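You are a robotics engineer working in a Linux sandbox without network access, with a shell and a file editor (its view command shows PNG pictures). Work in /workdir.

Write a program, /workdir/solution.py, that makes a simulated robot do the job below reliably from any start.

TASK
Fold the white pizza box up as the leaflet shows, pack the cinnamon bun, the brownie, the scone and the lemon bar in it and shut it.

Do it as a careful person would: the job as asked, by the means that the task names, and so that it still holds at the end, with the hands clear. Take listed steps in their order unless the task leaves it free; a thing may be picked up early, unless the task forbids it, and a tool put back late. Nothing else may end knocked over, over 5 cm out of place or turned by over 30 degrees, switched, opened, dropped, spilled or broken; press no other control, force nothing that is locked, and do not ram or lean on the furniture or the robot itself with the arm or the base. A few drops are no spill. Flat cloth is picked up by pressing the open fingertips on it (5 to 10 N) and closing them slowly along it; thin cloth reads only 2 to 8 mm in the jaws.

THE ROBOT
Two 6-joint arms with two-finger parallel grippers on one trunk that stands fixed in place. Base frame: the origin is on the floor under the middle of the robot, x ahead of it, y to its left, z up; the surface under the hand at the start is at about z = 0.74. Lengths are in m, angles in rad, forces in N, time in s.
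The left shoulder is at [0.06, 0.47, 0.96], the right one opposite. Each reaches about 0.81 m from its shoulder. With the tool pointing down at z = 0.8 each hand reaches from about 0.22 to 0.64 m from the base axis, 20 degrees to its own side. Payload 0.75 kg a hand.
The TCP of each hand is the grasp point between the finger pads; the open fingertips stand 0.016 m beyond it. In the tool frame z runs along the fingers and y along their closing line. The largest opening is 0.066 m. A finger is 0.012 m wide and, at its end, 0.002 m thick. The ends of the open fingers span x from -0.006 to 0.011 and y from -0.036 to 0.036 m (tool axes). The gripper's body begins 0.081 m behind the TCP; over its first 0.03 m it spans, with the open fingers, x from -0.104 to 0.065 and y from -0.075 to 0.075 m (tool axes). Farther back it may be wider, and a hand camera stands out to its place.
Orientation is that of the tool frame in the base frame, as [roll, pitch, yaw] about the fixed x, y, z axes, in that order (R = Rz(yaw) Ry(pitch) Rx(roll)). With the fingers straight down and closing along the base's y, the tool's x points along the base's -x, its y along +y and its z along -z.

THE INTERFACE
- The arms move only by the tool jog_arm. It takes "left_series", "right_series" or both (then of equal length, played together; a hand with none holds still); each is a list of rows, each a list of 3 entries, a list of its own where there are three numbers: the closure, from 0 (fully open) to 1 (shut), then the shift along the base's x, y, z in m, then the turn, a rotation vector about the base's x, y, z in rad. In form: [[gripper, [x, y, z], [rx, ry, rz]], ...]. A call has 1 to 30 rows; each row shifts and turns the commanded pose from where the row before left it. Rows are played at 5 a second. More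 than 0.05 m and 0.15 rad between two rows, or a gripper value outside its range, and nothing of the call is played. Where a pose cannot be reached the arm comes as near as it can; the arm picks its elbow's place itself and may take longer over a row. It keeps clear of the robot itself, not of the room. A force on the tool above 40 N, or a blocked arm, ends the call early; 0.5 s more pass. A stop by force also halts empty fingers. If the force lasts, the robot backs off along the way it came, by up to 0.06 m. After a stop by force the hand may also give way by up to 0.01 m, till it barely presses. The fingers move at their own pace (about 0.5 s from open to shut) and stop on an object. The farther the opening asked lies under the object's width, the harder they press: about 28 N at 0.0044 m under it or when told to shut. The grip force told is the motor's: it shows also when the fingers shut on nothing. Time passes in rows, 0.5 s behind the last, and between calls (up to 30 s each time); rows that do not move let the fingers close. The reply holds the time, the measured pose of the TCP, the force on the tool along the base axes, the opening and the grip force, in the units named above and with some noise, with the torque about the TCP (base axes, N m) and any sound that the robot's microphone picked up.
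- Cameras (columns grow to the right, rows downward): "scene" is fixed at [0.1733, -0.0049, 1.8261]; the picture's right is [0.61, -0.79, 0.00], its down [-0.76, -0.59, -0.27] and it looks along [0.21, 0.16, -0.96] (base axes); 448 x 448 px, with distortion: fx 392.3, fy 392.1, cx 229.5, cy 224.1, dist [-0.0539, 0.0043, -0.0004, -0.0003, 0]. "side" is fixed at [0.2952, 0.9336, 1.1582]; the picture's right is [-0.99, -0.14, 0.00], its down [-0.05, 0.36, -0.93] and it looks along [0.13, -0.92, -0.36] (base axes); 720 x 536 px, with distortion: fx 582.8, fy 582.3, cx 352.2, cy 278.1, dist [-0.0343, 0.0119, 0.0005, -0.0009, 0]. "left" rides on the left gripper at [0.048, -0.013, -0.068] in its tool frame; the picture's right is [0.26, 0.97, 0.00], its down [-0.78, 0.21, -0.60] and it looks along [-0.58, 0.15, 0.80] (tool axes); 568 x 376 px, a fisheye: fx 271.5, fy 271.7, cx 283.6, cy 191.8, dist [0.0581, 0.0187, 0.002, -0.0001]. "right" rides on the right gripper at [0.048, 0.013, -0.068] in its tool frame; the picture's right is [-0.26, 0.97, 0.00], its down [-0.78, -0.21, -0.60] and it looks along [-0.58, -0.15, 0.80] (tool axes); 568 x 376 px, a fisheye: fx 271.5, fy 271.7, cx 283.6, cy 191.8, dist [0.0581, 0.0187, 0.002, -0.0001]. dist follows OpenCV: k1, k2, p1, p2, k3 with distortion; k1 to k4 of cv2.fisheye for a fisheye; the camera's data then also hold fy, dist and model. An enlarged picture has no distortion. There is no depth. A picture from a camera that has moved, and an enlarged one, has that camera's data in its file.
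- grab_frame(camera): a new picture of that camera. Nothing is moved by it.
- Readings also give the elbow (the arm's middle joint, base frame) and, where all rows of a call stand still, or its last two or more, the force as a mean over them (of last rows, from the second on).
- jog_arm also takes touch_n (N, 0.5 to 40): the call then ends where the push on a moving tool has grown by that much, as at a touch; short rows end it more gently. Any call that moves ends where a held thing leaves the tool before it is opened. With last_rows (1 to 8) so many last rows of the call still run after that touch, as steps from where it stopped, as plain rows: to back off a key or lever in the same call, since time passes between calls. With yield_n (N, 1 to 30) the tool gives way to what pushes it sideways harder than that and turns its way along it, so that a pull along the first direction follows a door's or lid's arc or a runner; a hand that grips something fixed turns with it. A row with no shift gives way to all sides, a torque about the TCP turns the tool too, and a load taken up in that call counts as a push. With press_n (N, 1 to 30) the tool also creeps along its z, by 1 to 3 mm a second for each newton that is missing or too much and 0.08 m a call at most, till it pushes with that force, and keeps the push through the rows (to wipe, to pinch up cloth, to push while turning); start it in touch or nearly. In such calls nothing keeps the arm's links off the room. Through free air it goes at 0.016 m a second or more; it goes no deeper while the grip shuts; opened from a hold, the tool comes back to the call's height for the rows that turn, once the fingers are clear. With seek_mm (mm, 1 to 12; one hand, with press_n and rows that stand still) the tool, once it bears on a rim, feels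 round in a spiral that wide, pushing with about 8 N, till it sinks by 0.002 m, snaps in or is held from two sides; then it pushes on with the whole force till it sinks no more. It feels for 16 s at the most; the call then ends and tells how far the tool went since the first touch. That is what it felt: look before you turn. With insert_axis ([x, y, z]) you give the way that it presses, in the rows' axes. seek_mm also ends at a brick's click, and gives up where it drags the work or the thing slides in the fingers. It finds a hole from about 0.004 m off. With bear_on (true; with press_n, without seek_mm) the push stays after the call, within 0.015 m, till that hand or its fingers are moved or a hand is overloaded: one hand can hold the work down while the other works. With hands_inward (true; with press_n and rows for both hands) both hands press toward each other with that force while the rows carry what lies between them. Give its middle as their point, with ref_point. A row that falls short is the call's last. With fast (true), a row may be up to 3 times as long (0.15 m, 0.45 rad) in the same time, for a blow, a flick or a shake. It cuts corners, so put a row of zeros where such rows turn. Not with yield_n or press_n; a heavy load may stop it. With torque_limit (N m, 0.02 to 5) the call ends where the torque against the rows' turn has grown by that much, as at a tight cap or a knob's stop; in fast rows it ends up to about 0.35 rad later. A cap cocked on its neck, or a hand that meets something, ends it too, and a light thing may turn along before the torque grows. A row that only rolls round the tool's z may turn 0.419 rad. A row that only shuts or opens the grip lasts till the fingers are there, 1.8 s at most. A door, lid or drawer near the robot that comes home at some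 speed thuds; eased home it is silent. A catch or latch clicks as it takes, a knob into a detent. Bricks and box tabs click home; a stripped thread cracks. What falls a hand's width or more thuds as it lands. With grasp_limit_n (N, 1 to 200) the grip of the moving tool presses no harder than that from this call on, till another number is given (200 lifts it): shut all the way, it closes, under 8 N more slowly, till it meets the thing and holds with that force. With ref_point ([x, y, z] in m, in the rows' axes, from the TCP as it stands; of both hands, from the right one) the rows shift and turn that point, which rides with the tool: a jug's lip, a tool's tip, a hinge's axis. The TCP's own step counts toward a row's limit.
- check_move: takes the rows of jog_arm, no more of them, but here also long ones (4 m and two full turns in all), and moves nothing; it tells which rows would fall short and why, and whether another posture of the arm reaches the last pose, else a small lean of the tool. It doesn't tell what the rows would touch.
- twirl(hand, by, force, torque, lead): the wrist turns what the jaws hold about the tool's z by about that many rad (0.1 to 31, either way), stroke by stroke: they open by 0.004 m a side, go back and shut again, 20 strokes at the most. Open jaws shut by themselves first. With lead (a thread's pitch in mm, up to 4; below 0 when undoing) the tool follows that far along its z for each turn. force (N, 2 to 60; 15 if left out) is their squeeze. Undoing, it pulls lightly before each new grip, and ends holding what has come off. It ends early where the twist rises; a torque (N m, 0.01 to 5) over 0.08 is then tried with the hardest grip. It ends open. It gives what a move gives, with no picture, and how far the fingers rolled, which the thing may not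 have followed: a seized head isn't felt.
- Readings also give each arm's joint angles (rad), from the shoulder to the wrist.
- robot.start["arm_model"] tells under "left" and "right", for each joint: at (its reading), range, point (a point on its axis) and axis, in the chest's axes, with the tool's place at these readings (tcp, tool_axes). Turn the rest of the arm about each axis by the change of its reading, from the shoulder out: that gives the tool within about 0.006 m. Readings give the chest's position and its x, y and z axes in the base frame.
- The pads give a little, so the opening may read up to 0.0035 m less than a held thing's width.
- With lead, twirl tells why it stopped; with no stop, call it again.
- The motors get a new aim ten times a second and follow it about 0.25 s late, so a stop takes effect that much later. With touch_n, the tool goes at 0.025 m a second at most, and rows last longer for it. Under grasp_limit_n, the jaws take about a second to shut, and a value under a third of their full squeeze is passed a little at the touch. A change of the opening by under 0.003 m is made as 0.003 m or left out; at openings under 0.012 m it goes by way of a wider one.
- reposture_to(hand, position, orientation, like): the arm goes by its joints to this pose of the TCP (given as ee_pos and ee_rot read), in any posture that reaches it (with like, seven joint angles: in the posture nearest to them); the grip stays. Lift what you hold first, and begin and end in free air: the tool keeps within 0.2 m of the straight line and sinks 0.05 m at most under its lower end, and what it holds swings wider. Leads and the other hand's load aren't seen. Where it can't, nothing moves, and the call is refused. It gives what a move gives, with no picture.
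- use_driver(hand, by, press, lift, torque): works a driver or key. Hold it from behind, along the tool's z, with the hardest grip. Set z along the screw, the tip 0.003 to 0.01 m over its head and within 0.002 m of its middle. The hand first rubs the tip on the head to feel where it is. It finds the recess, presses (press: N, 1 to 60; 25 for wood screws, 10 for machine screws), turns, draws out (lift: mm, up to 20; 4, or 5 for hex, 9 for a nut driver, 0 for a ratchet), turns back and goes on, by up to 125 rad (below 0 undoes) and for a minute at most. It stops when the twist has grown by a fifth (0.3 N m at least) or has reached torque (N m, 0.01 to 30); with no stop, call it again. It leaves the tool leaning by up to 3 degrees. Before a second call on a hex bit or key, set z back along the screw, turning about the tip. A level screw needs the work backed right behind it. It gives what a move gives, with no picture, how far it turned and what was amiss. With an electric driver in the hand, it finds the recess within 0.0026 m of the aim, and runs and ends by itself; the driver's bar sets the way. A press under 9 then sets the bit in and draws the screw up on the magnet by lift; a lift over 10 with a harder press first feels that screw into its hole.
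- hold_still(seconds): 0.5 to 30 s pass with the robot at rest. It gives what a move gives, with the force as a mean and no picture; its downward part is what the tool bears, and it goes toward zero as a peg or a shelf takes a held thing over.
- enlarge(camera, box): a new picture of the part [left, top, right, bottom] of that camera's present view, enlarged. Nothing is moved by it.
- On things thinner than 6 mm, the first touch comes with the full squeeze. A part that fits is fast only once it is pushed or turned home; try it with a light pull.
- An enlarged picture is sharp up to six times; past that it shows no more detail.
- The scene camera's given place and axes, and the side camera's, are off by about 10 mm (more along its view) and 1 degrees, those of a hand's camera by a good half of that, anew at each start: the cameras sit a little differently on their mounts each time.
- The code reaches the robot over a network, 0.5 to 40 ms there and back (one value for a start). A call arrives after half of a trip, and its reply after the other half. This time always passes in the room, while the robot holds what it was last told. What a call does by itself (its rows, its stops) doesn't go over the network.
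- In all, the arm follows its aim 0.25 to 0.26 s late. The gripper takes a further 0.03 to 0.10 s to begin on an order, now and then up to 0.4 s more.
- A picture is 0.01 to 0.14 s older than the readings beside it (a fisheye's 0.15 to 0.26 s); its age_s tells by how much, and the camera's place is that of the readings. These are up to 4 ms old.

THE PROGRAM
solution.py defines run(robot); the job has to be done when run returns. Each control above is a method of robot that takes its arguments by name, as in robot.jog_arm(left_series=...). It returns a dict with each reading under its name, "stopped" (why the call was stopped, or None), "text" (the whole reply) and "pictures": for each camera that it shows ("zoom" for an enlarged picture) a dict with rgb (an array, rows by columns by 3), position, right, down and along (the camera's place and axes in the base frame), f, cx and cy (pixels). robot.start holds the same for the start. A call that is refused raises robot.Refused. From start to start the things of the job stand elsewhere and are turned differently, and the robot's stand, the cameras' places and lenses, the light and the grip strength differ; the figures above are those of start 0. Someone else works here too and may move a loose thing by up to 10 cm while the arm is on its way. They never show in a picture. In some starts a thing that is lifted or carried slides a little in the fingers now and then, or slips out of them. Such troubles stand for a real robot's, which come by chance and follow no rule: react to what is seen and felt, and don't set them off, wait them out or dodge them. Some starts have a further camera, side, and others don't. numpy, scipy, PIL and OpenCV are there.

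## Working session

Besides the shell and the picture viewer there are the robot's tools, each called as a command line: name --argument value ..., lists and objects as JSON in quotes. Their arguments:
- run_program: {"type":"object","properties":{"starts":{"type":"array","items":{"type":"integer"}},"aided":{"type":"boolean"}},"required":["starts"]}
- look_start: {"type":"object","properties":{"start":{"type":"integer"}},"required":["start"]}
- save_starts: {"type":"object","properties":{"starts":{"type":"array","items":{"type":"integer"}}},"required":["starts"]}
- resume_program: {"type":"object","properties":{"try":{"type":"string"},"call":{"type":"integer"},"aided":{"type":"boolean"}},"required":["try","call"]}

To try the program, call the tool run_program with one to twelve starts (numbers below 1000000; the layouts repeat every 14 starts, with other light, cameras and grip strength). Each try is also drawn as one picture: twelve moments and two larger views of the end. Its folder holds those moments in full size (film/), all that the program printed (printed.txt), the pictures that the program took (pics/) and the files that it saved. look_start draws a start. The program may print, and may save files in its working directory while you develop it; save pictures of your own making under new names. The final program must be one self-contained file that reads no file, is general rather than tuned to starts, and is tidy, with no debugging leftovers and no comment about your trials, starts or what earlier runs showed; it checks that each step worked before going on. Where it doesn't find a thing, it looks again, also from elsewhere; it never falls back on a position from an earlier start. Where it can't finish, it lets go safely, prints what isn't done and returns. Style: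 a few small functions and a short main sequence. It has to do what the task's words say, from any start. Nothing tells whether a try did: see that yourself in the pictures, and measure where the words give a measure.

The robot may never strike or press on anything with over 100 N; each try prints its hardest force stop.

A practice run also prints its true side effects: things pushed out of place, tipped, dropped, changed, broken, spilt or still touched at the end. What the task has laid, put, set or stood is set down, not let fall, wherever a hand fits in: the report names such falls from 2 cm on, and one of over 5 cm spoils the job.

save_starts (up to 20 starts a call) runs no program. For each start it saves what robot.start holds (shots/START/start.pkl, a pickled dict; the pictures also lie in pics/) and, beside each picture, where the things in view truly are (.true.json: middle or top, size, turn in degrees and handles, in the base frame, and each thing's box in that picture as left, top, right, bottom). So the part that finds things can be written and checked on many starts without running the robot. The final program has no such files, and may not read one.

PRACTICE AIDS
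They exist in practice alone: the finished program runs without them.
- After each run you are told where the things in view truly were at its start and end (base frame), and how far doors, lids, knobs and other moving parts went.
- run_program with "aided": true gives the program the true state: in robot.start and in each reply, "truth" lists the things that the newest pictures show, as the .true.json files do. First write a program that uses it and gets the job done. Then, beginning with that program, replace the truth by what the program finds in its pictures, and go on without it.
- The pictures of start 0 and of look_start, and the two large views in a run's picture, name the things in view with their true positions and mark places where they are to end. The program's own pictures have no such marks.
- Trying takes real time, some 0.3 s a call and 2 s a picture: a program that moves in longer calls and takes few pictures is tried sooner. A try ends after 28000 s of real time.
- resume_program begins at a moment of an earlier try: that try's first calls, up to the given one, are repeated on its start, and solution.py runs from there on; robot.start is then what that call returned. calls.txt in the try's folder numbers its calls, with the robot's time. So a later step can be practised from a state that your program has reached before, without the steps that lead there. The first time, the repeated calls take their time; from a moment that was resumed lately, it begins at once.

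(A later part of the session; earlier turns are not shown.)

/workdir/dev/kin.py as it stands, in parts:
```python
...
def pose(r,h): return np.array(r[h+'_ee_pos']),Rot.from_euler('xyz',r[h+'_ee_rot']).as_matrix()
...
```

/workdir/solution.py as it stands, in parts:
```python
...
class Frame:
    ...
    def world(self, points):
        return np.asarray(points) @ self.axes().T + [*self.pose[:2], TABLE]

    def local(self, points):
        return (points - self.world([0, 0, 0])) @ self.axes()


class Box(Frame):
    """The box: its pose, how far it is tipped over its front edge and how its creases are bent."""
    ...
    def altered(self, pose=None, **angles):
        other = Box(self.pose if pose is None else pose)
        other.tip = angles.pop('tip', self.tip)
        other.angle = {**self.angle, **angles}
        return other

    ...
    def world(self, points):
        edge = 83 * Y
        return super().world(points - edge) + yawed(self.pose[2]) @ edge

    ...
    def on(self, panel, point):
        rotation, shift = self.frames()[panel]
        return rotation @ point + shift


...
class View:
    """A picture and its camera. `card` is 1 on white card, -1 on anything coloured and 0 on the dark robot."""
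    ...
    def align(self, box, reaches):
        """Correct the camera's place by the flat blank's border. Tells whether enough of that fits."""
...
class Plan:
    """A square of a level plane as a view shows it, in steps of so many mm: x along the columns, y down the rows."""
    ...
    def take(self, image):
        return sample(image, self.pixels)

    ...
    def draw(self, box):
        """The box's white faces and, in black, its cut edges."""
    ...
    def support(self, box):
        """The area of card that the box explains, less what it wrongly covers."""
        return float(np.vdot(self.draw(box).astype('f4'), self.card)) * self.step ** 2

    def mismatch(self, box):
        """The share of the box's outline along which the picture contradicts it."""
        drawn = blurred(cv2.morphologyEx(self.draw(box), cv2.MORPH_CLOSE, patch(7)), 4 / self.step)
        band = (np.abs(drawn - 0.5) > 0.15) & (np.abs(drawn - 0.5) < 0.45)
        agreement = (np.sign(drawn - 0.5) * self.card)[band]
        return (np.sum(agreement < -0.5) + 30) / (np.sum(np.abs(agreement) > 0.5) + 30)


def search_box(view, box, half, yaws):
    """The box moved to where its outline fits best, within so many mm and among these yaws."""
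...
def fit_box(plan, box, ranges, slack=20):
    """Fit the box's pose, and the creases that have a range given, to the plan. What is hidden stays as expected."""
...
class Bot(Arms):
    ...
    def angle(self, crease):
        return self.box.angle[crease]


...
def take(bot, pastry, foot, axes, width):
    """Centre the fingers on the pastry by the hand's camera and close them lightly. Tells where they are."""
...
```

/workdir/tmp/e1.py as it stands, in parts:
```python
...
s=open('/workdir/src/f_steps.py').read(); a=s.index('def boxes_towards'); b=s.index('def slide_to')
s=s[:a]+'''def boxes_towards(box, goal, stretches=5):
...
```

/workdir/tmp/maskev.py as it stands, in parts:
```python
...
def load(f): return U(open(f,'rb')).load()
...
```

```bash
cd /workdir && cat src/c_vision.py | sed -n 50,200p; cat src/b_box.py
```

```text
    def border_in_picture(self, points, outward, reach):
        """Where the card really ends near these border points: pixels, normals and which of them were found."""
        pixels = self.project(points)
        normals = (self.project(points + np.cross(outward, Z)) - pixels)[:, ::-1] * (1, -1)
        normals *= np.sign(np.sum(normals * (self.project(points + outward) - pixels), 1))[:, None]
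        normals /= norm(normals, axis=1)[:, None] + 1e-9
        steps = np.arange(-reach - 3, reach + 3.1, 0.5)
        line = pixels[:, None] + steps[:, None] * normals[:, None]
        card, blue = sample(self.card, line), sample(self.rgb[..., 2], line)
        steps, drop = steps[6:-6], blue[:, 5:-7] - blue[:, 7:-5]
        strength = drop * (card[:, :-12] > 0.5) * (card[:, 12:] < -0.5) * np.exp(-0.5 * (steps / reach) ** 2)
        rows, best = np.arange(len(points)), np.clip(strength.argmax(1), 1, len(steps) - 2)
        before, peak, after = (drop[rows, best + k] for k in (-1, 0, 1))
        offset = steps[best] + np.clip(0.25 * (before - after) / (before - 2 * peak + after - 1e-6), -0.5, 0.5)
        return pixels + offset[:, None] * normals, normals, strength[rows, best] > 3

    def align(self, box, reaches):
        """Correct the camera's place by the flat blank's border. Tells whether enough of that fits."""
        points, outward = box.world(BORDER), BORDER_NORMALS @ box.axes().T
        for reach in reaches:
            pixels, normals, found = self.border_in_picture(points, outward, reach)

            def misfit(error):
                across = np.sum((self.project(points[found], error) - pixels[found]) * normals[found], 1)
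                return np.r_[across, error[:3] * 0.02, error[3:] * 10]

            fit = least_squares(misfit, np.zeros(6), loss='cauchy', f_scale=reach / 6, x_scale=[200] * 3 + [1] * 3,
                                max_nfev=20)
            self.eye, self.axes = self.eye + fit.x[:3], turn(fit.x[3:]) @ self.axes
        fitting = outward[found][np.abs(fit.fun[:-6]) < 1]
        return len(fitting) > max(60, 0.8 * found.sum()) and np.linalg.eigvalsh(fitting.T @ fitting)[1] > 12


class Plan:
    """A square of a level plane as a view shows it, in steps of so many mm: x along the columns, y down the rows."""

    def __init__(self, view, centre, half, step):
        self.view, self.step = view, step
        self.corner = np.array(centre, float) - [half, half, 0]
        y, x = np.mgrid[0:2 * half:step, 0:2 * half:step]
        self.points = self.corner + np.stack([x, y, 0 * x], -1)
        self.pixels = view.project(self.points)
        self.card = self.take(view.card)

    def take(self, image):
        return sample(image, self.pixels)

    def project(self, points):
        eye = self.view.eye
        rays = points - eye
        return (eye - self.corner + rays * (self.corner[2] - eye[2]) / np.minimum(rays[:, 2:], -5))[:, :2] / self.step

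    def draw(self, box):
        """The box's white faces and, in black, its cut edges."""
        image = np.zeros(self.card.shape, 'u1')
        axes, origin, layers = box.axes(), box.world([0, 0, 0]), []
        for name, (rotation, shift) in box.frames().items():
            rotation = axes @ rotation
            under = PANELS[name][3] @ rotation[:, :2].T + axes @ shift + origin
            faces = np.array([under, under + CARD * rotation[:, 2]])
            layers.append((under[:, 2].mean(), name, faces, int(rotation[:, 2] @ (self.view.eye - under[0]) > 0)))
        for _, name, faces, seen in sorted(layers, key=lambda layer: layer[0]):
            faces = np.round(16 * self.project(faces.reshape(-1, 3))).astype('i4').reshape(2, -1, 2)
            strips = np.stack([faces[0], np.roll(faces[0], -1, 0), np.roll(faces[1], -1, 0), faces[1]], 1)
            for k, strip in enumerate(strips):
                cv2.fillConvexPoly(image, strip, 0 if k in CUT_EDGES[name] else 1, cv2.LINE_8, 4)
            cv2.fillPoly(image, [faces[seen]], 1, cv2.LINE_8, 4)
        return image

    def support(self, box):
        """The area of card that the box explains, less what it wrongly covers."""
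        return float(np.vdot(self.draw(box).astype('f4'), self.card)) * self.step ** 2

    def mismatch(self, box):
        """The share of the box's outline along which the picture contradicts it."""
        drawn = blurred(cv2.morphologyEx(self.draw(box), cv2.MORPH_CLOSE, patch(7)), 4 / self.step)
        band = (np.abs(drawn - 0.5) > 0.15) & (np.abs(drawn - 0.5) < 0.45)
        agreement = (np.sign(drawn - 0.5) * self.card)[band]
        return (np.sum(agreement < -0.5) + 30) / (np.sum(np.abs(agreement) > 0.5) + 30)


def search_box(view, box, half, yaws):
    """The box moved to where its outline fits best, within so many mm and among these yaws."""
    plan = Plan(view, [*box.pose[:2], TABLE], half + 400, 5)
    matches, margin = [], half // 5
    for yaw in yaws:
        drawn = plan.draw(box.altered([*box.pose[:2], yaw])).astype('f4')
        pattern = (drawn - 0.8 * cv2.dilate(drawn, patch(9)))[margin:-margin, margin:-margin]
        _, score, _, spot = cv2.minMaxLoc(cv2.matchTemplate(plan.card, pattern, cv2.TM_CCORR))
        matches.append((score, *(box.pose[:2] + 5 * (np.array(spot) - margin)), yaw))
    return box.altered(max(matches)[1:])


def fit_box(plan, box, ranges, slack=20):
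    """Fit the box's pose, and the creases that have a range given, to the plan. What is hidden stays as expected."""
    expected = np.r_[box.pose, [np.clip(box.angle[name], low + 1, high - 1) for name, (low, high) in ranges.items()]]
    bounds = [(value - room, value + room) for value, room in zip(box.pose, (slack, slack, slack / 2))]

    def model(values):
        return box.altered(values[:3], **dict(zip(ranges, values[3:])))

    def cost(values):
        return np.abs(values - expected).sum() - plan.support(model(values))

    best = differential_evolution(cost, bounds + list(ranges.values()), x0=expected, popsize=7, maxiter=40,
                                  mutation=(0.4, 0.9), tol=0, atol=4, seed=0, polish=False).x
    for k, (low, high) in enumerate(ranges.values(), 3):
        best = min([best] + [np.r_[best[:k], angle, best[k + 1:]] for angle in np.arange(low, high, 1.5)], key=cost)
    return model(best)


@dataclass
class Pastry:
    """`seen` is the height of the outline that shows, `period` the turn after which it looks the same,
    `sure` the least score at which it counts as found and `spot` its place in the tray."""
    name: str
    length: float
    width: float
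    seen: float
    period: float
    sure: float
    spot: tuple


PASTRIES = [Pastry('cinnamon bun', 54, 54, 8, 0, 0.62, (-26, -42)),
            Pastry('lemon bar', 56, 38, 17, 180, 0.51, (35, -37)),
            Pastry('brownie', 48, 48, 12, 90, 0.6, (-30, 25)),
            Pastry('scone', 49, 49, 23, 0, 0.7, (30, 27))]


def pastry_patterns(pastry, yaw, step):
    """What the pastry's top looks like: on wood and, for the white lemon bar, on card too."""
    reach = int((pastry.length / 2 + 8) / step)
    y, x = step * np.mgrid[-reach:reach + 1, -reach:reach + 1]
    along, across = x * cos(yaw) + y * sin(yaw), y * cos(yaw) - x * sin(yaw)
    outside = (np.maximum(abs(along) - pastry.length / 2, abs(across) - pastry.width / 2) if pastry.period
               else np.hypot(x, y) - pastry.width / 2 + 2 * (pastry.name == 'scone'))
    top, icing = (np.clip(0.5 - (outside + inset) / step, 0, 1).astype('f4') for inset in (0, 2.5))
    return [top - 2 * icing, top - icing] if pastry.name == 'lemon bar' else [top]


def pastry_cues(plan, pastry):
    """The colour in which the pastry's outline shows best, and how much each spot looks like its middle."""
    def stands_out(image):
        return (blurred(image, 7 / step) - blurred(image, 35 / step)) / 0.06

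    step = plan.step
    red, green, blue = np.moveaxis(np.log(np.maximum(plan.take(plan.view.rgb), 6)), -1, 0)
    yellow = cv2.medianBlur(green - blue, 3)
    cocoa = cv2.morphologyEx(blurred(red - green - 0.6 * yellow, 1), cv2.MORPH_CLOSE, patch(5))
# ---------------------------------------------------------------- the box

CARD = 3.0
NEAR, FAR = -1, 1
FRONT, BACK = 1, -1


def named(kind, side, end=None):
    return {NEAR: 'near ', FAR: 'far '}[side] + {None: '', FRONT: 'front ', BACK: 'back '}[end] + kind


def blank_panels():
    """Each panel of the flat blank: its parent, its hinge's offset, its outward direction and its outline."""
    def mirrored(*half):
        return np.array([*half, *[(-x, y) for x, y in half[::-1]]])

    panels = {
        'floor': (None, 0, Y, mirrored((76.6, 81.6), (76.6, -81.6))),
        'front': ('floor', 81.6, Y, mirrored((78.1, 132.6), (78.1, 81.6))),
        'rim': ('front', 132.6, Y, mirrored((73.7, 139.4), (73.7, 132.6))),
        'inner': ('rim', 139.4, Y, mirrored((24, 187.9), (27, 190.9), (57, 190.9), (60, 187.9), (70.9, 187.9),
                                            (73.7, 139.4))),
        'back': ('floor', 81.6, -Y, mirrored((76.6, -81.6), (76.6, -132.4))),
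        'lid': ('back', 132.4, -Y, mirrored((72.4, -132.4), (72.4, -285))),
        'flap': ('lid', 285, -Y, mirrored((67.7, -285), (55.5, -329.4)))}
    wall = np.array([(76.6, 78.2), (127.6, 78.2), (127.6, -78.2), (76.6, -78.2)])
    ear = np.array([(79.7, 137.5), (115.6, 137.5), (125.7, 117.3), (125.7, 78.2), (79.7, 78.2)])
    wing = np.array([(72.4, -139.3), (80, -141.1), (88.5, -146.4), (96, -154.5), (105.5, -168.3), (115.1, -186.6),
                     (115.1, -263.3), (72.4, -280.1)])[::-1]
    for side in (NEAR, FAR):
        panels[named('side', side)] = ('floor', 76.6, side * X, (wall * (side, 1))[::side])
        panels[named('wing', side)] = ('lid', 72.2, side * X, (wing * (side, 1))[::-side])
        for end in (FRONT, BACK):
            panels[named('ear', side, end)] = (named('side', side), 78.2, end * Y, (ear * (side, end))[::side * end])
    return panels


PANELS = blank_panels()


def on_blank(point):
    return any(cv2.pointPolygonTest(outline.astype('f4'), tuple(point), False) >= 0 for *_, outline in PANELS.values())


def edges_of(outline):
    """Start, run and outward normal of each edge of an outline."""
    run = np.roll(outline, -1, 0) - outline
    return outline, run, run[:, ::-1] * (-1, 1) / norm(run, axis=1)[:, None]


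def blank_border():
    """Points along the upper edge of the flat blank's border, and their outward normals."""
    points, normals = [], []
    for *_, outline in PANELS.values():
        for start, run, normal in zip(*edges_of(outline)):
            length = norm(run)
            for point in [start + run * u / length for u in np.arange(3, length - 2, 4)]:
                if not any(on_blank(point + gap * normal) for gap in (1, 4, 8)):
                    points.append([*point, CARD])
                    normals.append([*normal, 0])
    return np.array(points), np.array(normals)


BORDER, BORDER_NORMALS = blank_border()
CUT_EDGES = {name: [k for k, (start, run, normal) in enumerate(zip(*edges_of(outline)))
                    if not on_blank(start + run / 2 + 0.8 * normal)] for name, (*_, outline) in PANELS.items()}


class Frame:
    """Where a thing stands on the table: x, y and yaw."""

    def __init__(self, pose):
        self.pose = np.array(pose, float)

    def axes(self):
        return yawed(self.pose[2])

    def world(self, points):
        return np.asarray(points) @ self.axes().T + [*self.pose[:2], TABLE]

    def local(self, points):
        return (points - self.world([0, 0, 0])) @ self.axes()


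class Box(Frame):
    """The box: its pose, how far it is tipped over its front edge and how its creases are bent."""

    def __init__(self, pose):
        super().__init__(pose)
        self.tip = 0.0
        self.angle = dict.fromkeys(PANELS, 0.0)

    def altered(self, pose=None, **angles):
        other = Box(self.pose if pose is None else pose)
        other.tip = angles.pop('tip', self.tip)
        other.angle = {**self.angle, **angles}
        return other

    def axes(self):
        return yawed(self.pose[2]) @ turn(-np.radians(self.tip) * X)

    def world(self, points):
        edge = 83 * Y
        return super().world(points - edge) + yawed(self.pose[2]) @ edge

    def frames(self):
        """For each panel, the rotation and shift that take the flat blank's points into the box's frame."""
        frames = {'floor': (np.eye(3), np.zeros(3))}
        for name, (parent, offset, out, _) in PANELS.items():
            if parent:
                hinge = offset * out + CARD / 2 * Z
                bend = turn(np.radians(self.angle[name]) * np.array([out[1], -out[0], 0]))
                rotation, shift = frames[parent]
                frames[name] = rotation @ bend, rotation @ (hinge - bend @ hinge) + shift
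        return frames

    def on(self, panel, point):
        rotation, shift = self.frames()[panel]
        return rotation @ point + shift
```

```bash
cd /workdir && cat src/g_end.py | tail -110; ls runs/100_start190/pics | grep png | tail -42 | tr '\n' ' '; cat tmp/seq.py; ls tmp/*.py | tr '\n' ' '
```

```text
    leave_at(bot, SHUTTING_PLACE)
    lower_lid(bot)
    tuck_flap(bot)
    press_lid(bot)
    bot.look({'lid': (45, 100), 'back': (40, 93), 'flap': (0, 90)}, 30, back=87, lid=93)
    return bot.angle('lid') + bot.angle('back') > 168


def push_box_back(bot, distance):
    """Push the shut box by its front wall."""
    way = ((20, 90), (20, 20), (-distance, 20), (20 - distance, 25))
    over, *along = (poke(bot.left, bot.box.world([0, 84 + y, z])) for y, z in way)
    bot.swing(left=over)
    bot.go(50, left=along)
    bot.rise('left', height=110)
    bot.step_aside('left')
    bot.box.pose = np.r_[bot.box.world(-distance * Y)[:2], bot.box.pose[2]]
    bot.look(slack=30)


def return_board(bot):
    """If the board was pushed away, push the shut box off its place and the board back."""
    def astray():
        bot.board = find_board(bot.scene_view(), (bot.board.pose + bot.board_home.pose) / 2)
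        return (bot.board_home.pose - bot.board.pose) * [1, 1, 0]

    def clear_after(distance):
        corners = bot.board_home.local(bot.box.world(85 * SQUARE - distance * Y))
        return np.abs(corners[:, :2]).max(1).min() > BOARD_HALF

    if not bot.board_home or norm(astray()) < 30:
        return True
    distance = next(filter(clear_after, range(0, 200, 10)), 0)
    if distance:
        push_box_back(bot, distance)
    push_board(bot, bot.left, board_pushing(bot, astray(), 30))
    bot.step_aside('left')
    return norm(astray()) < 30


# ---------------------------------------------------------------- the job

def withdraw(bot, arm):
    """Set the tray down, open the fingers a little, draw the hand back and take it out of the view."""
    if arm is bot.left and bot.box.tip:
        bot.go(left=tipping(bot, 0))
    loose = replace(arm.aim.moved(0), opening=max(arm.aim.opening, min(arm.opening + 14, FULL_OPENING)))
    bot.go(**{arm.name: [loose, loose, loose.moved(-60 * loose.axes[:, 2])]})
    bot.rise(arm.name, height=130)
    bot.step_aside(arm.name)


def let_go(bot):
    for arm in (bot.right, bot.left):
        for _ in range(3):
            with suppress(Failed, bot.robot.Refused):
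                withdraw(bot, arm)
                break


def place_blank(bot):
    """Slide the blank to where both hands reach it best, and feel the table's height there."""
    survey(bot)
    if not make_room(bot):
        return False
    slide(bot, FLAT_PLACE.goal(bot))
    slide_to(bot, FLAT_PLACE, 6)
    return norm((bot.box.pose - FLAT_PLACE.goal(bot)) * (1, 1, 2)) < 35


JOB = [('find the blank', find_blank),
       ('slide the blank into reach', place_blank),
       ('calibrate the arms', calibrate),
       ('place the blank', place_blank),
       *[(f'fold the {named("side", side)} wall', fold_side, side) for side in (NEAR, FAR)],
       *[(f'fold the {named("ear", side, end)}', fold_ear, side, end) for end in (BACK, FRONT) for side in (FAR, NEAR)],
       ('raise the front wall', raise_front),
       ('roll the front wall over', roll_front),
       ('raise the back wall', raise_back),
       *[(f'turn the {named("wing", side)} in', twist_wing, side) for side in (FAR, NEAR)],
       ('turn the flap in', twist_flap),
       *[(f'crease the {named("wing", side)}', crease_wing, side) for side in (FAR, NEAR)],
       ('stand the lid up', stand_lid),
       *[(f'pack the {pastry.name}', pack, pastry) for pastry in PASTRIES],
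       ('shut the lid', shut),
       ('put the board back', return_board)]


def succeeds(bot, what, step, *arguments):
    """Try a step till its own check says that it has worked, five times at most."""
    for _ in range(5):
        try:
            if step(bot, *arguments):
                return True
            print(f'Could not {what} yet.')
        except (Failed, bot.robot.Refused) as trouble:
            print(f'Could not {what}: {trouble}.')
            let_go(bot)
            bot.follow()
    return False


def run(robot):
    bot = Bot(robot)
    for done, job in enumerate(JOB):
        if not succeeds(bot, *job):
            let_go(bot)
            print('Not done:', '; '.join(what for what, *_ in JOB[done:]))
            return
    print('The box is folded, packed and shut.')
430_zoom.png 432_zoom.png 438_zoom.png 440_zoom.png 448_zoom.png 450_zoom.png 457_zoom.png 459_zoom.png 473_zoom.png 485_zoom.png 486_zoom.png 489_zoom.png 494_zoom.png 504_zoom.png 506_zoom.png 516_zoom.png 519_zoom.png 521_zoom.png 533_zoom.png 535_zoom.png 548_zoom.png 551_zoom.png 553_zoom.png 557_zoom.png 560_zoom.png 566_zoom.png 569_zoom.png 573_zoom.png 576_zoom.png 582_zoom.png 584_zoom.png 588_zoom.png 592_zoom.png 598_zoom.png 600_zoom.png 604_zoom.png 607_zoom.png 614_zoom.png 616_zoom.png 620_zoom.png 623_zoom.png 629_zoom.png import cv2,glob,numpy as np,os,sys
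d='/workdir/runs/%s/pics/'%sys.argv[1]; a,b=map(int,sys.argv[2:4]); W=int(sys.argv[4]) if len(sys.argv)>4 else 400; n=1600//W
fs=[f for f in sorted(glob.glob(d+'*.png')) if a<=int(os.path.basename(f).split('_')[0])<=b]
ims=[]
for f in fs:
    im=cv2.imread(f); s=W/max(im.shape[:2]); im=cv2.resize(im,None,fx=s,fy=s,interpolation=cv2.INTER_AREA)
    c=np.zeros((W,W,3),'u1'); c[:im.shape[0],:im.shape[1]]=im; cv2.putText(c,os.path.basename(f),(5,20),0,0.6,(0,255,0),2); ims.append(c)
while len(ims)%n: ims.append(ims[0]*0)
cv2.imwrite('/workdir/tmp/m.png',np.vstack([np.hstack(ims[k:k+n]) for k in range(0,len(ims),n)]))
tmp/a.py tmp/al.py tmp/brd.py tmp/brd2.py tmp/bs.py tmp/bs2.py tmp/bs3.py tmp/bs4.py tmp/cal.py tmp/casts.py tmp/casts2.py tmp/cls.py tmp/cls2.py tmp/cmp.py tmp/crowd.py tmp/d1.py tmp/d2.py tmp/d3.py tmp/d4.py tmp/e.py tmp/e1.py tmp/e2.py tmp/e3.py tmp/e4.py tmp/e70.py tmp/e71.py tmp/e72.py tmp/e73.py tmp/earchk.py tmp/ends.py tmp/est.py tmp/est2.py tmp/est3.py tmp/falsecard.py tmp/far.py tmp/fb.py tmp/gal.py tmp/hv.py tmp/lc.py tmp/leaf.py tmp/lf.py tmp/lg.py tmp/lv.py tmp/maskcmp.py tmp/maskev.py tmp/mc2.py tmp/mr.py tmp/mv.py tmp/oval.py tmp/pk.py tmp/probe.py tmp/re167.py tmp/s1.py tmp/s2.py tmp/s3.py tmp/s4.py tmp/seq.py tmp/solution_074.py tmp/solution_077.py tmp/solution_080.py tmp/solution_099.py tmp/solution_100.py tmp/strip.py tmp/t1.py tmp/t2.py tmp/t3.py tmp/t4.py tmp/t5.py tmp/t6.py tmp/t7.py tmp/v1.py tmp/v2.py tmp/v3.py tmp/v4.py tmp/wide.py tmp/wide2.py 
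```

```bash
cd /workdir && python3 tmp/seq.py 100_start190 548 592 400; cat tmp/re167.py | head -60; tail -5 runs/100_start190/calls.txt; ls runs/100_start190
```

```text
import sys, json, cv2, numpy as np
sys.path.insert(0,'/workdir')
from PIL import Image
import importlib.util
spec=importlib.util.spec_from_file_location('S', sys.argv[1] if len(sys.argv)>1 else '/workdir/tmp/solution_077.py'); S=importlib.util.module_from_spec(spec); sys.modules['S']=S; spec.loader.exec_module(S)
D='/workdir/runs/078_start167/pics/'
def pic(n):
    j=json.load(open(D+n+'.json')); j['rgb']=np.array(Image.open(D+n+'.png').convert('RGB')); return j
sc=S.View(pic('003_scene'))
box=S.search_box(sc,S.Box([400,-50,0]),300,range(-180,180,5))
v=S.View(pic('004_zoom')); v.eye,v.axes=sc.eye,sc.axes
m=box.world([0,-70,0]); box=S.fit_box(S.Plan(v,m,310,1.5),box,{}); print(v.align(box,(6,3,2)),box.pose)
eye,axes=v.eye,v.axes; print(eye)
def view(n):
    v=S.View(pic(n)); v.eye,v.axes=eye,axes; return v
def look(n,box,ranges={},slack=20,**e):
    before=box.altered(**e)
    corners = before.world([before.on('flap', -329 * S.Y), before.on('inner', 190 * S.Y), 90 * S.Y, -90 * S.Y])
    middle, size = (corners.min(0) + corners.max(0)) / 2, np.linalg.norm(np.ptp(corners, axis=0)) / 2 + 170
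    plan=S.Plan(view(n),before.world([0,before.local(middle)[1],0]),size,1.2)
    b=S.fit_box(plan,before,ranges,slack)
    print(n,b.pose.round(1),{k:round(b.angle[k],1) for k in ranges},round(plan.mismatch(b),3),round(plan.support(b)))
    return b,plan
b=S.Box([400,-75,0]).altered(**{k:88 for k in S.PANELS if 'side' in k or 'ear' in k})
b=S.search_box(view('261_zoom'),b,100,range(-20,20,2)); b,_=look('261_zoom',b)
b,_=look('272_zoom',b,{'front':(0,30)},front=13)
b,_=look('275_zoom',b)
b2,plan=look('281_zoom',b,{'front':(0,80)},front=49)
for a in range(0,80,5): print(a, round(plan.support(b2.altered(front=a))), round(plan.mismatch(b2.altered(front=a)),3))
b3,_=look('281_zoom',b,{'front':(0,80),'rim':(-20,60),'inner':(-20,60)},front=49)
def ov(plan,b):
    im=np.clip(plan.take(plan.view.rgb)*1.6,0,255).astype('u1')[...,::-1].copy()
    d=plan.draw(b); e=cv2.morphologyEx(d,cv2.MORPH_GRADIENT,np.ones((2,2),'u1'))>0; im[e]=(0,0,255); return im
c=((plan.card+1)*127).astype('u1')
cv2.imwrite('/workdir/tmp/m.png',np.hstack([ov(plan,b2),ov(plan,b3),cv2.cvtColor(c,cv2.COLOR_GRAY2BGR)]))
581 1038.1 s reposture_to
582 1039.8 s jog_arm
583 1040.9 s jog_arm
584 1045.9 s jog_arm
585 1046.6 s reposture_to
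calls.txt
film
film.png
pics
printed.txt
solution.py
```

View /workdir/tmp/m.png

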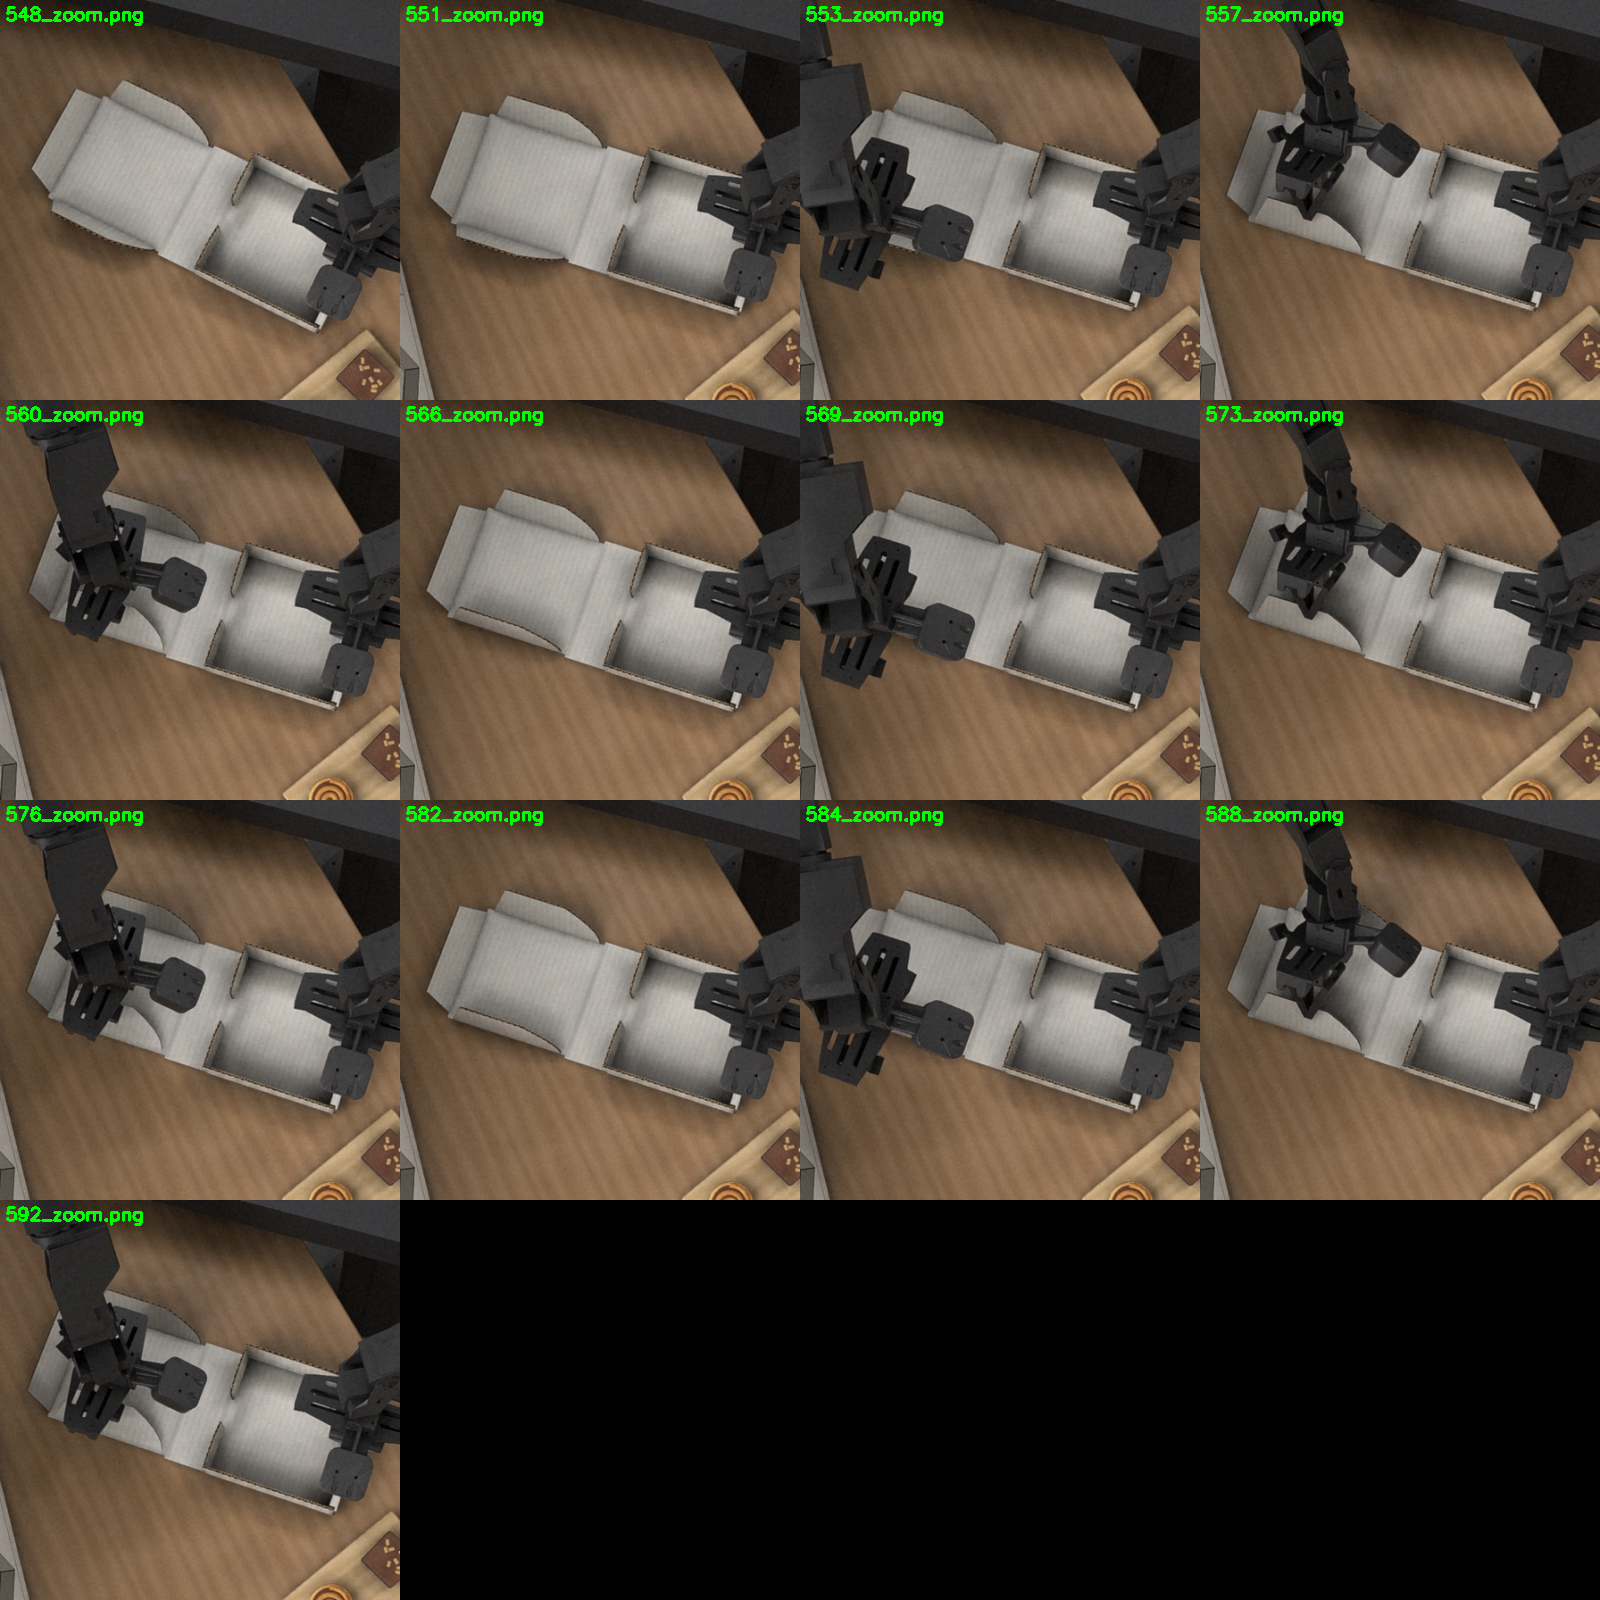

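```bash
cd /workdir && cat > tmp/re190.py <<'E'
import sys, json, cv2, glob, os, numpy as np
sys.path.insert(0,'/workdir')
from PIL import Image
import importlib.util
spec=importlib.util.spec_from_file_location('S', os.environ.get('SOL','/workdir/solution.py')); S=importlib.util.module_from_spec(spec); sys.modules['S']=S; spec.loader.exec_module(S)
class Run:
    def __init__(s,run):
        s.D='/workdir/runs/%s/pics/'%run
        names=sorted(os.path.basename(f)[:-4] for f in glob.glob(s.D+'*.png')); s.names=names
        k=[i for i,n in enumerate(names) if n.endswith('zoom')][0]
        sc=S.View(s.pic(names[k-1]))
        box=S.search_box(sc,S.Box([400,-50,0]),300,range(-180,180,5))
        v=S.View(s.pic(names[k])); v.eye,v.axes=sc.eye,sc.axes
        m=box.world([0,-70,0]); box=S.fit_box(S.Plan(v,m,310,1.5),box,{}); v.align(box,(6,3,2))
        s.eye,s.axes=v.eye,v.axes
    def pic(s,n):
        j=json.load(open(s.D+n+'.json')); j['rgb']=np.array(Image.open(s.D+n+'.png').convert('RGB')); return j
    def view(s,n):
        v=S.View(s.pic(n)); v.eye,v.axes=s.eye,s.axes; return v
    def look(s,n,box,ranges={},slack=20,quiet=False,**e):
        before=box.altered(**e)
        corners = before.world([before.on('flap', -329 * S.Y), before.on('inner', 190 * S.Y), 90 * S.Y, -90 * S.Y])
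        middle, size = (corners.min(0) + corners.max(0)) / 2, np.linalg.norm(np.ptp(corners, axis=0)) / 2 + 170
        plan=S.Plan(s.view(n),before.world([0,before.local(middle)[1],0]),size,1.2)
        b=S.fit_box(plan,before,ranges,slack)
        if not quiet: print(n,b.pose.round(1),{k:round(b.angle[k],1) for k in ranges},round(plan.mismatch(b),3),round(plan.support(b)))
        return b,plan
def ov(plan,b):
    im=np.clip(plan.take(plan.view.rgb)*1.3,0,255).astype('u1')[...,::-1].copy()
    d=plan.draw(b); e=cv2.morphologyEx(d,cv2.MORPH_GRADIENT,np.ones((2,2),'u1'))>0; im[e]=(0,0,255); return im
def tray():
    return S.Box([400,-75,0]).altered(**{k:89 for k in S.PANELS if 'side' in k or 'ear' in k},front=89,rim=80,inner=99,back=1,flap=55,**{'far wing':58,'near wing':58})
if __name__=='__main__':
    R=Run('100_start190'); print(R.eye)
    b=S.search_box(R.view('551_zoom'),tray(),100,range(-20,20,2)); b,_=R.look('551_zoom',b,{'far wing':(0,100),'near wing':(0,100),'flap':(0,100),'back':(0,20)})
    for n in ('566_zoom','582_zoom','629_zoom'):
        b2,plan=R.look(n,b,{'far wing':(30,115),'back':(0,20)},**{'far wing':90})
        print([(a,round(plan.support(b2.altered(**{'far wing':a}))-plan.support(b2))) for a in range(55,116,4)])
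    c=((plan.card+1)*127).astype('u1')
    ims=[ov(plan,b2),ov(plan,b2.altered(**{'far wing':103})),cv2.cvtColor(c,cv2.COLOR_GRAY2BGR)]
    h=len(c)//2
    cv2.imwrite('/workdir/tmp/m.png',np.hstack([cv2.resize(i[h-190:h+150,h-100:h+100],None,fx=2.6,fy=2.6,interpolation=cv2.INTER_NEAREST) for i in ims]))
E
python3 tmp/re190.py
```

```text
[ 580.67697839   -8.76600674 1771.20343132]Traceback (most recent call last):
  File "/workdir/tmp/re190.py", line 35, in <module>
    b=S.search_box(R.view('551_zoom'),tray(),100,range(-20,20,2)); b,_=R.look('551_zoom',b,{'far wing':(0,100),'near wing':(0,100),'flap':(0,100),'back':(0,20)})
                                      ~~~~^^
  File "/workdir/tmp/re190.py", line 32, in tray
    return S.Box([400,-75,0]).altered(**{k:89 for k in S.PANELS if 'side' in k or 'ear' in k},front=89,rim=80,inner=99,back=1,flap=55,**{'far wing':58,'near wing':58})
           ~~~~~~~~~~~~~~~~~~~~~~~~~~^^^^^^^^^^^^^^^^^^^^^^^^^^^^^^^^^^^^^^^^^^^^^^^^^^^^^^^^^^^^^^^^^^^^^^^^^^^^^^^^^^^^^^^^^^^^^^^^^^^^^^^^^^^^^^^^^^^^^^^^^^^^^^^^^^
TypeError: S.Box.altered() got multiple values for keyword argument 'near wing'
```

View /workdir/tmp/m.png

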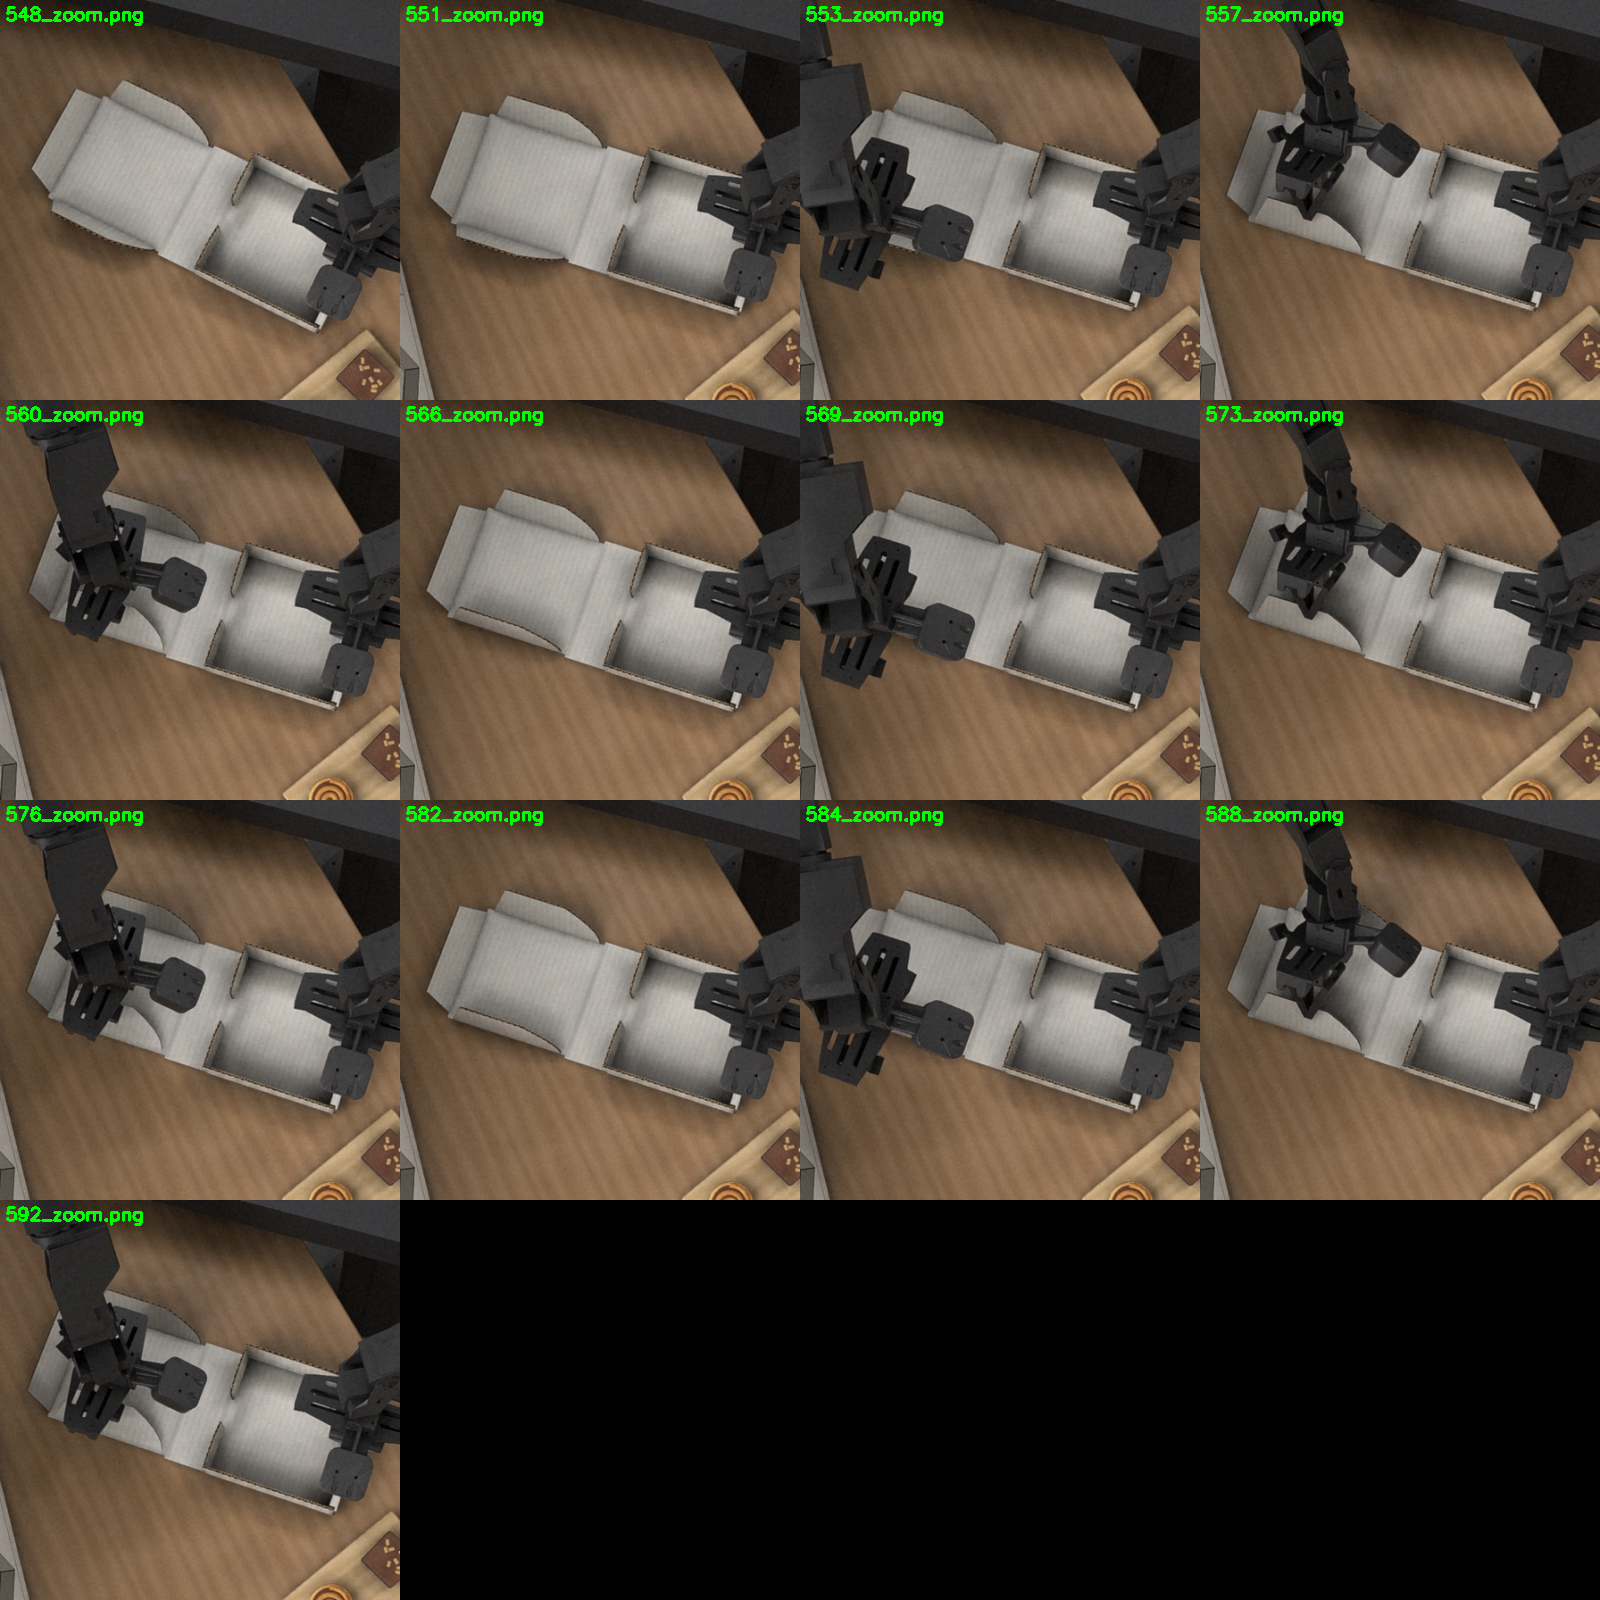

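```bash
cd /workdir && sed -i "s/if 'side' in k or 'ear' in k/if k.endswith((' side',' ear'))/" tmp/re190.py && python3 tmp/re190.py
```

```text
[ 580.67697839   -8.76600674 1771.20343132]
551_zoom [383.3 -68.   -0.9] {'far wing': np.float64(63.0), 'near wing': np.float64(63.0), 'flap': np.float64(55.0), 'back': np.float64(1.9)} 0.006 57327
566_zoom [382.  -68.5  -1.5] {'far wing': np.float64(82.7), 'back': np.float64(0.9)} 0.006 54917
[(55, -2099), (59, -1817), (63, -1411), (67, -1113), (71, -694), (75, -348), (79, -27), (83, 0), (87, -367), (91, -475), (95, -414), (99, -177), (103, -150), (107, -419), (111, -419), (115, -382)]
582_zoom [381.2 -68.4  -1.7] {'far wing': np.float64(83.0), 'back': np.float64(0.6)} 0.007 54938
[(55, -2136), (59, -1721), (63, -1429), (67, -1021), (71, -738), (75, -320), (79, -29), (83, 0), (87, -375), (91, -390), (95, -447), (99, -326), (103, -86), (107, -354), (111, -421), (115, -326)]
629_zoom [377.8 -70.4  -2.6] {'far wing': np.float64(82.5), 'back': np.float64(1.4)} 0.006 54970
[(55, -2130), (59, -1787), (63, -1427), (67, -1063), (71, -710), (75, -311), (79, -7), (83, -4), (87, -381), (91, -440), (95, -442), (99, -349), (103, -73), (107, -335), (111, -401), (115, -350)]
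```

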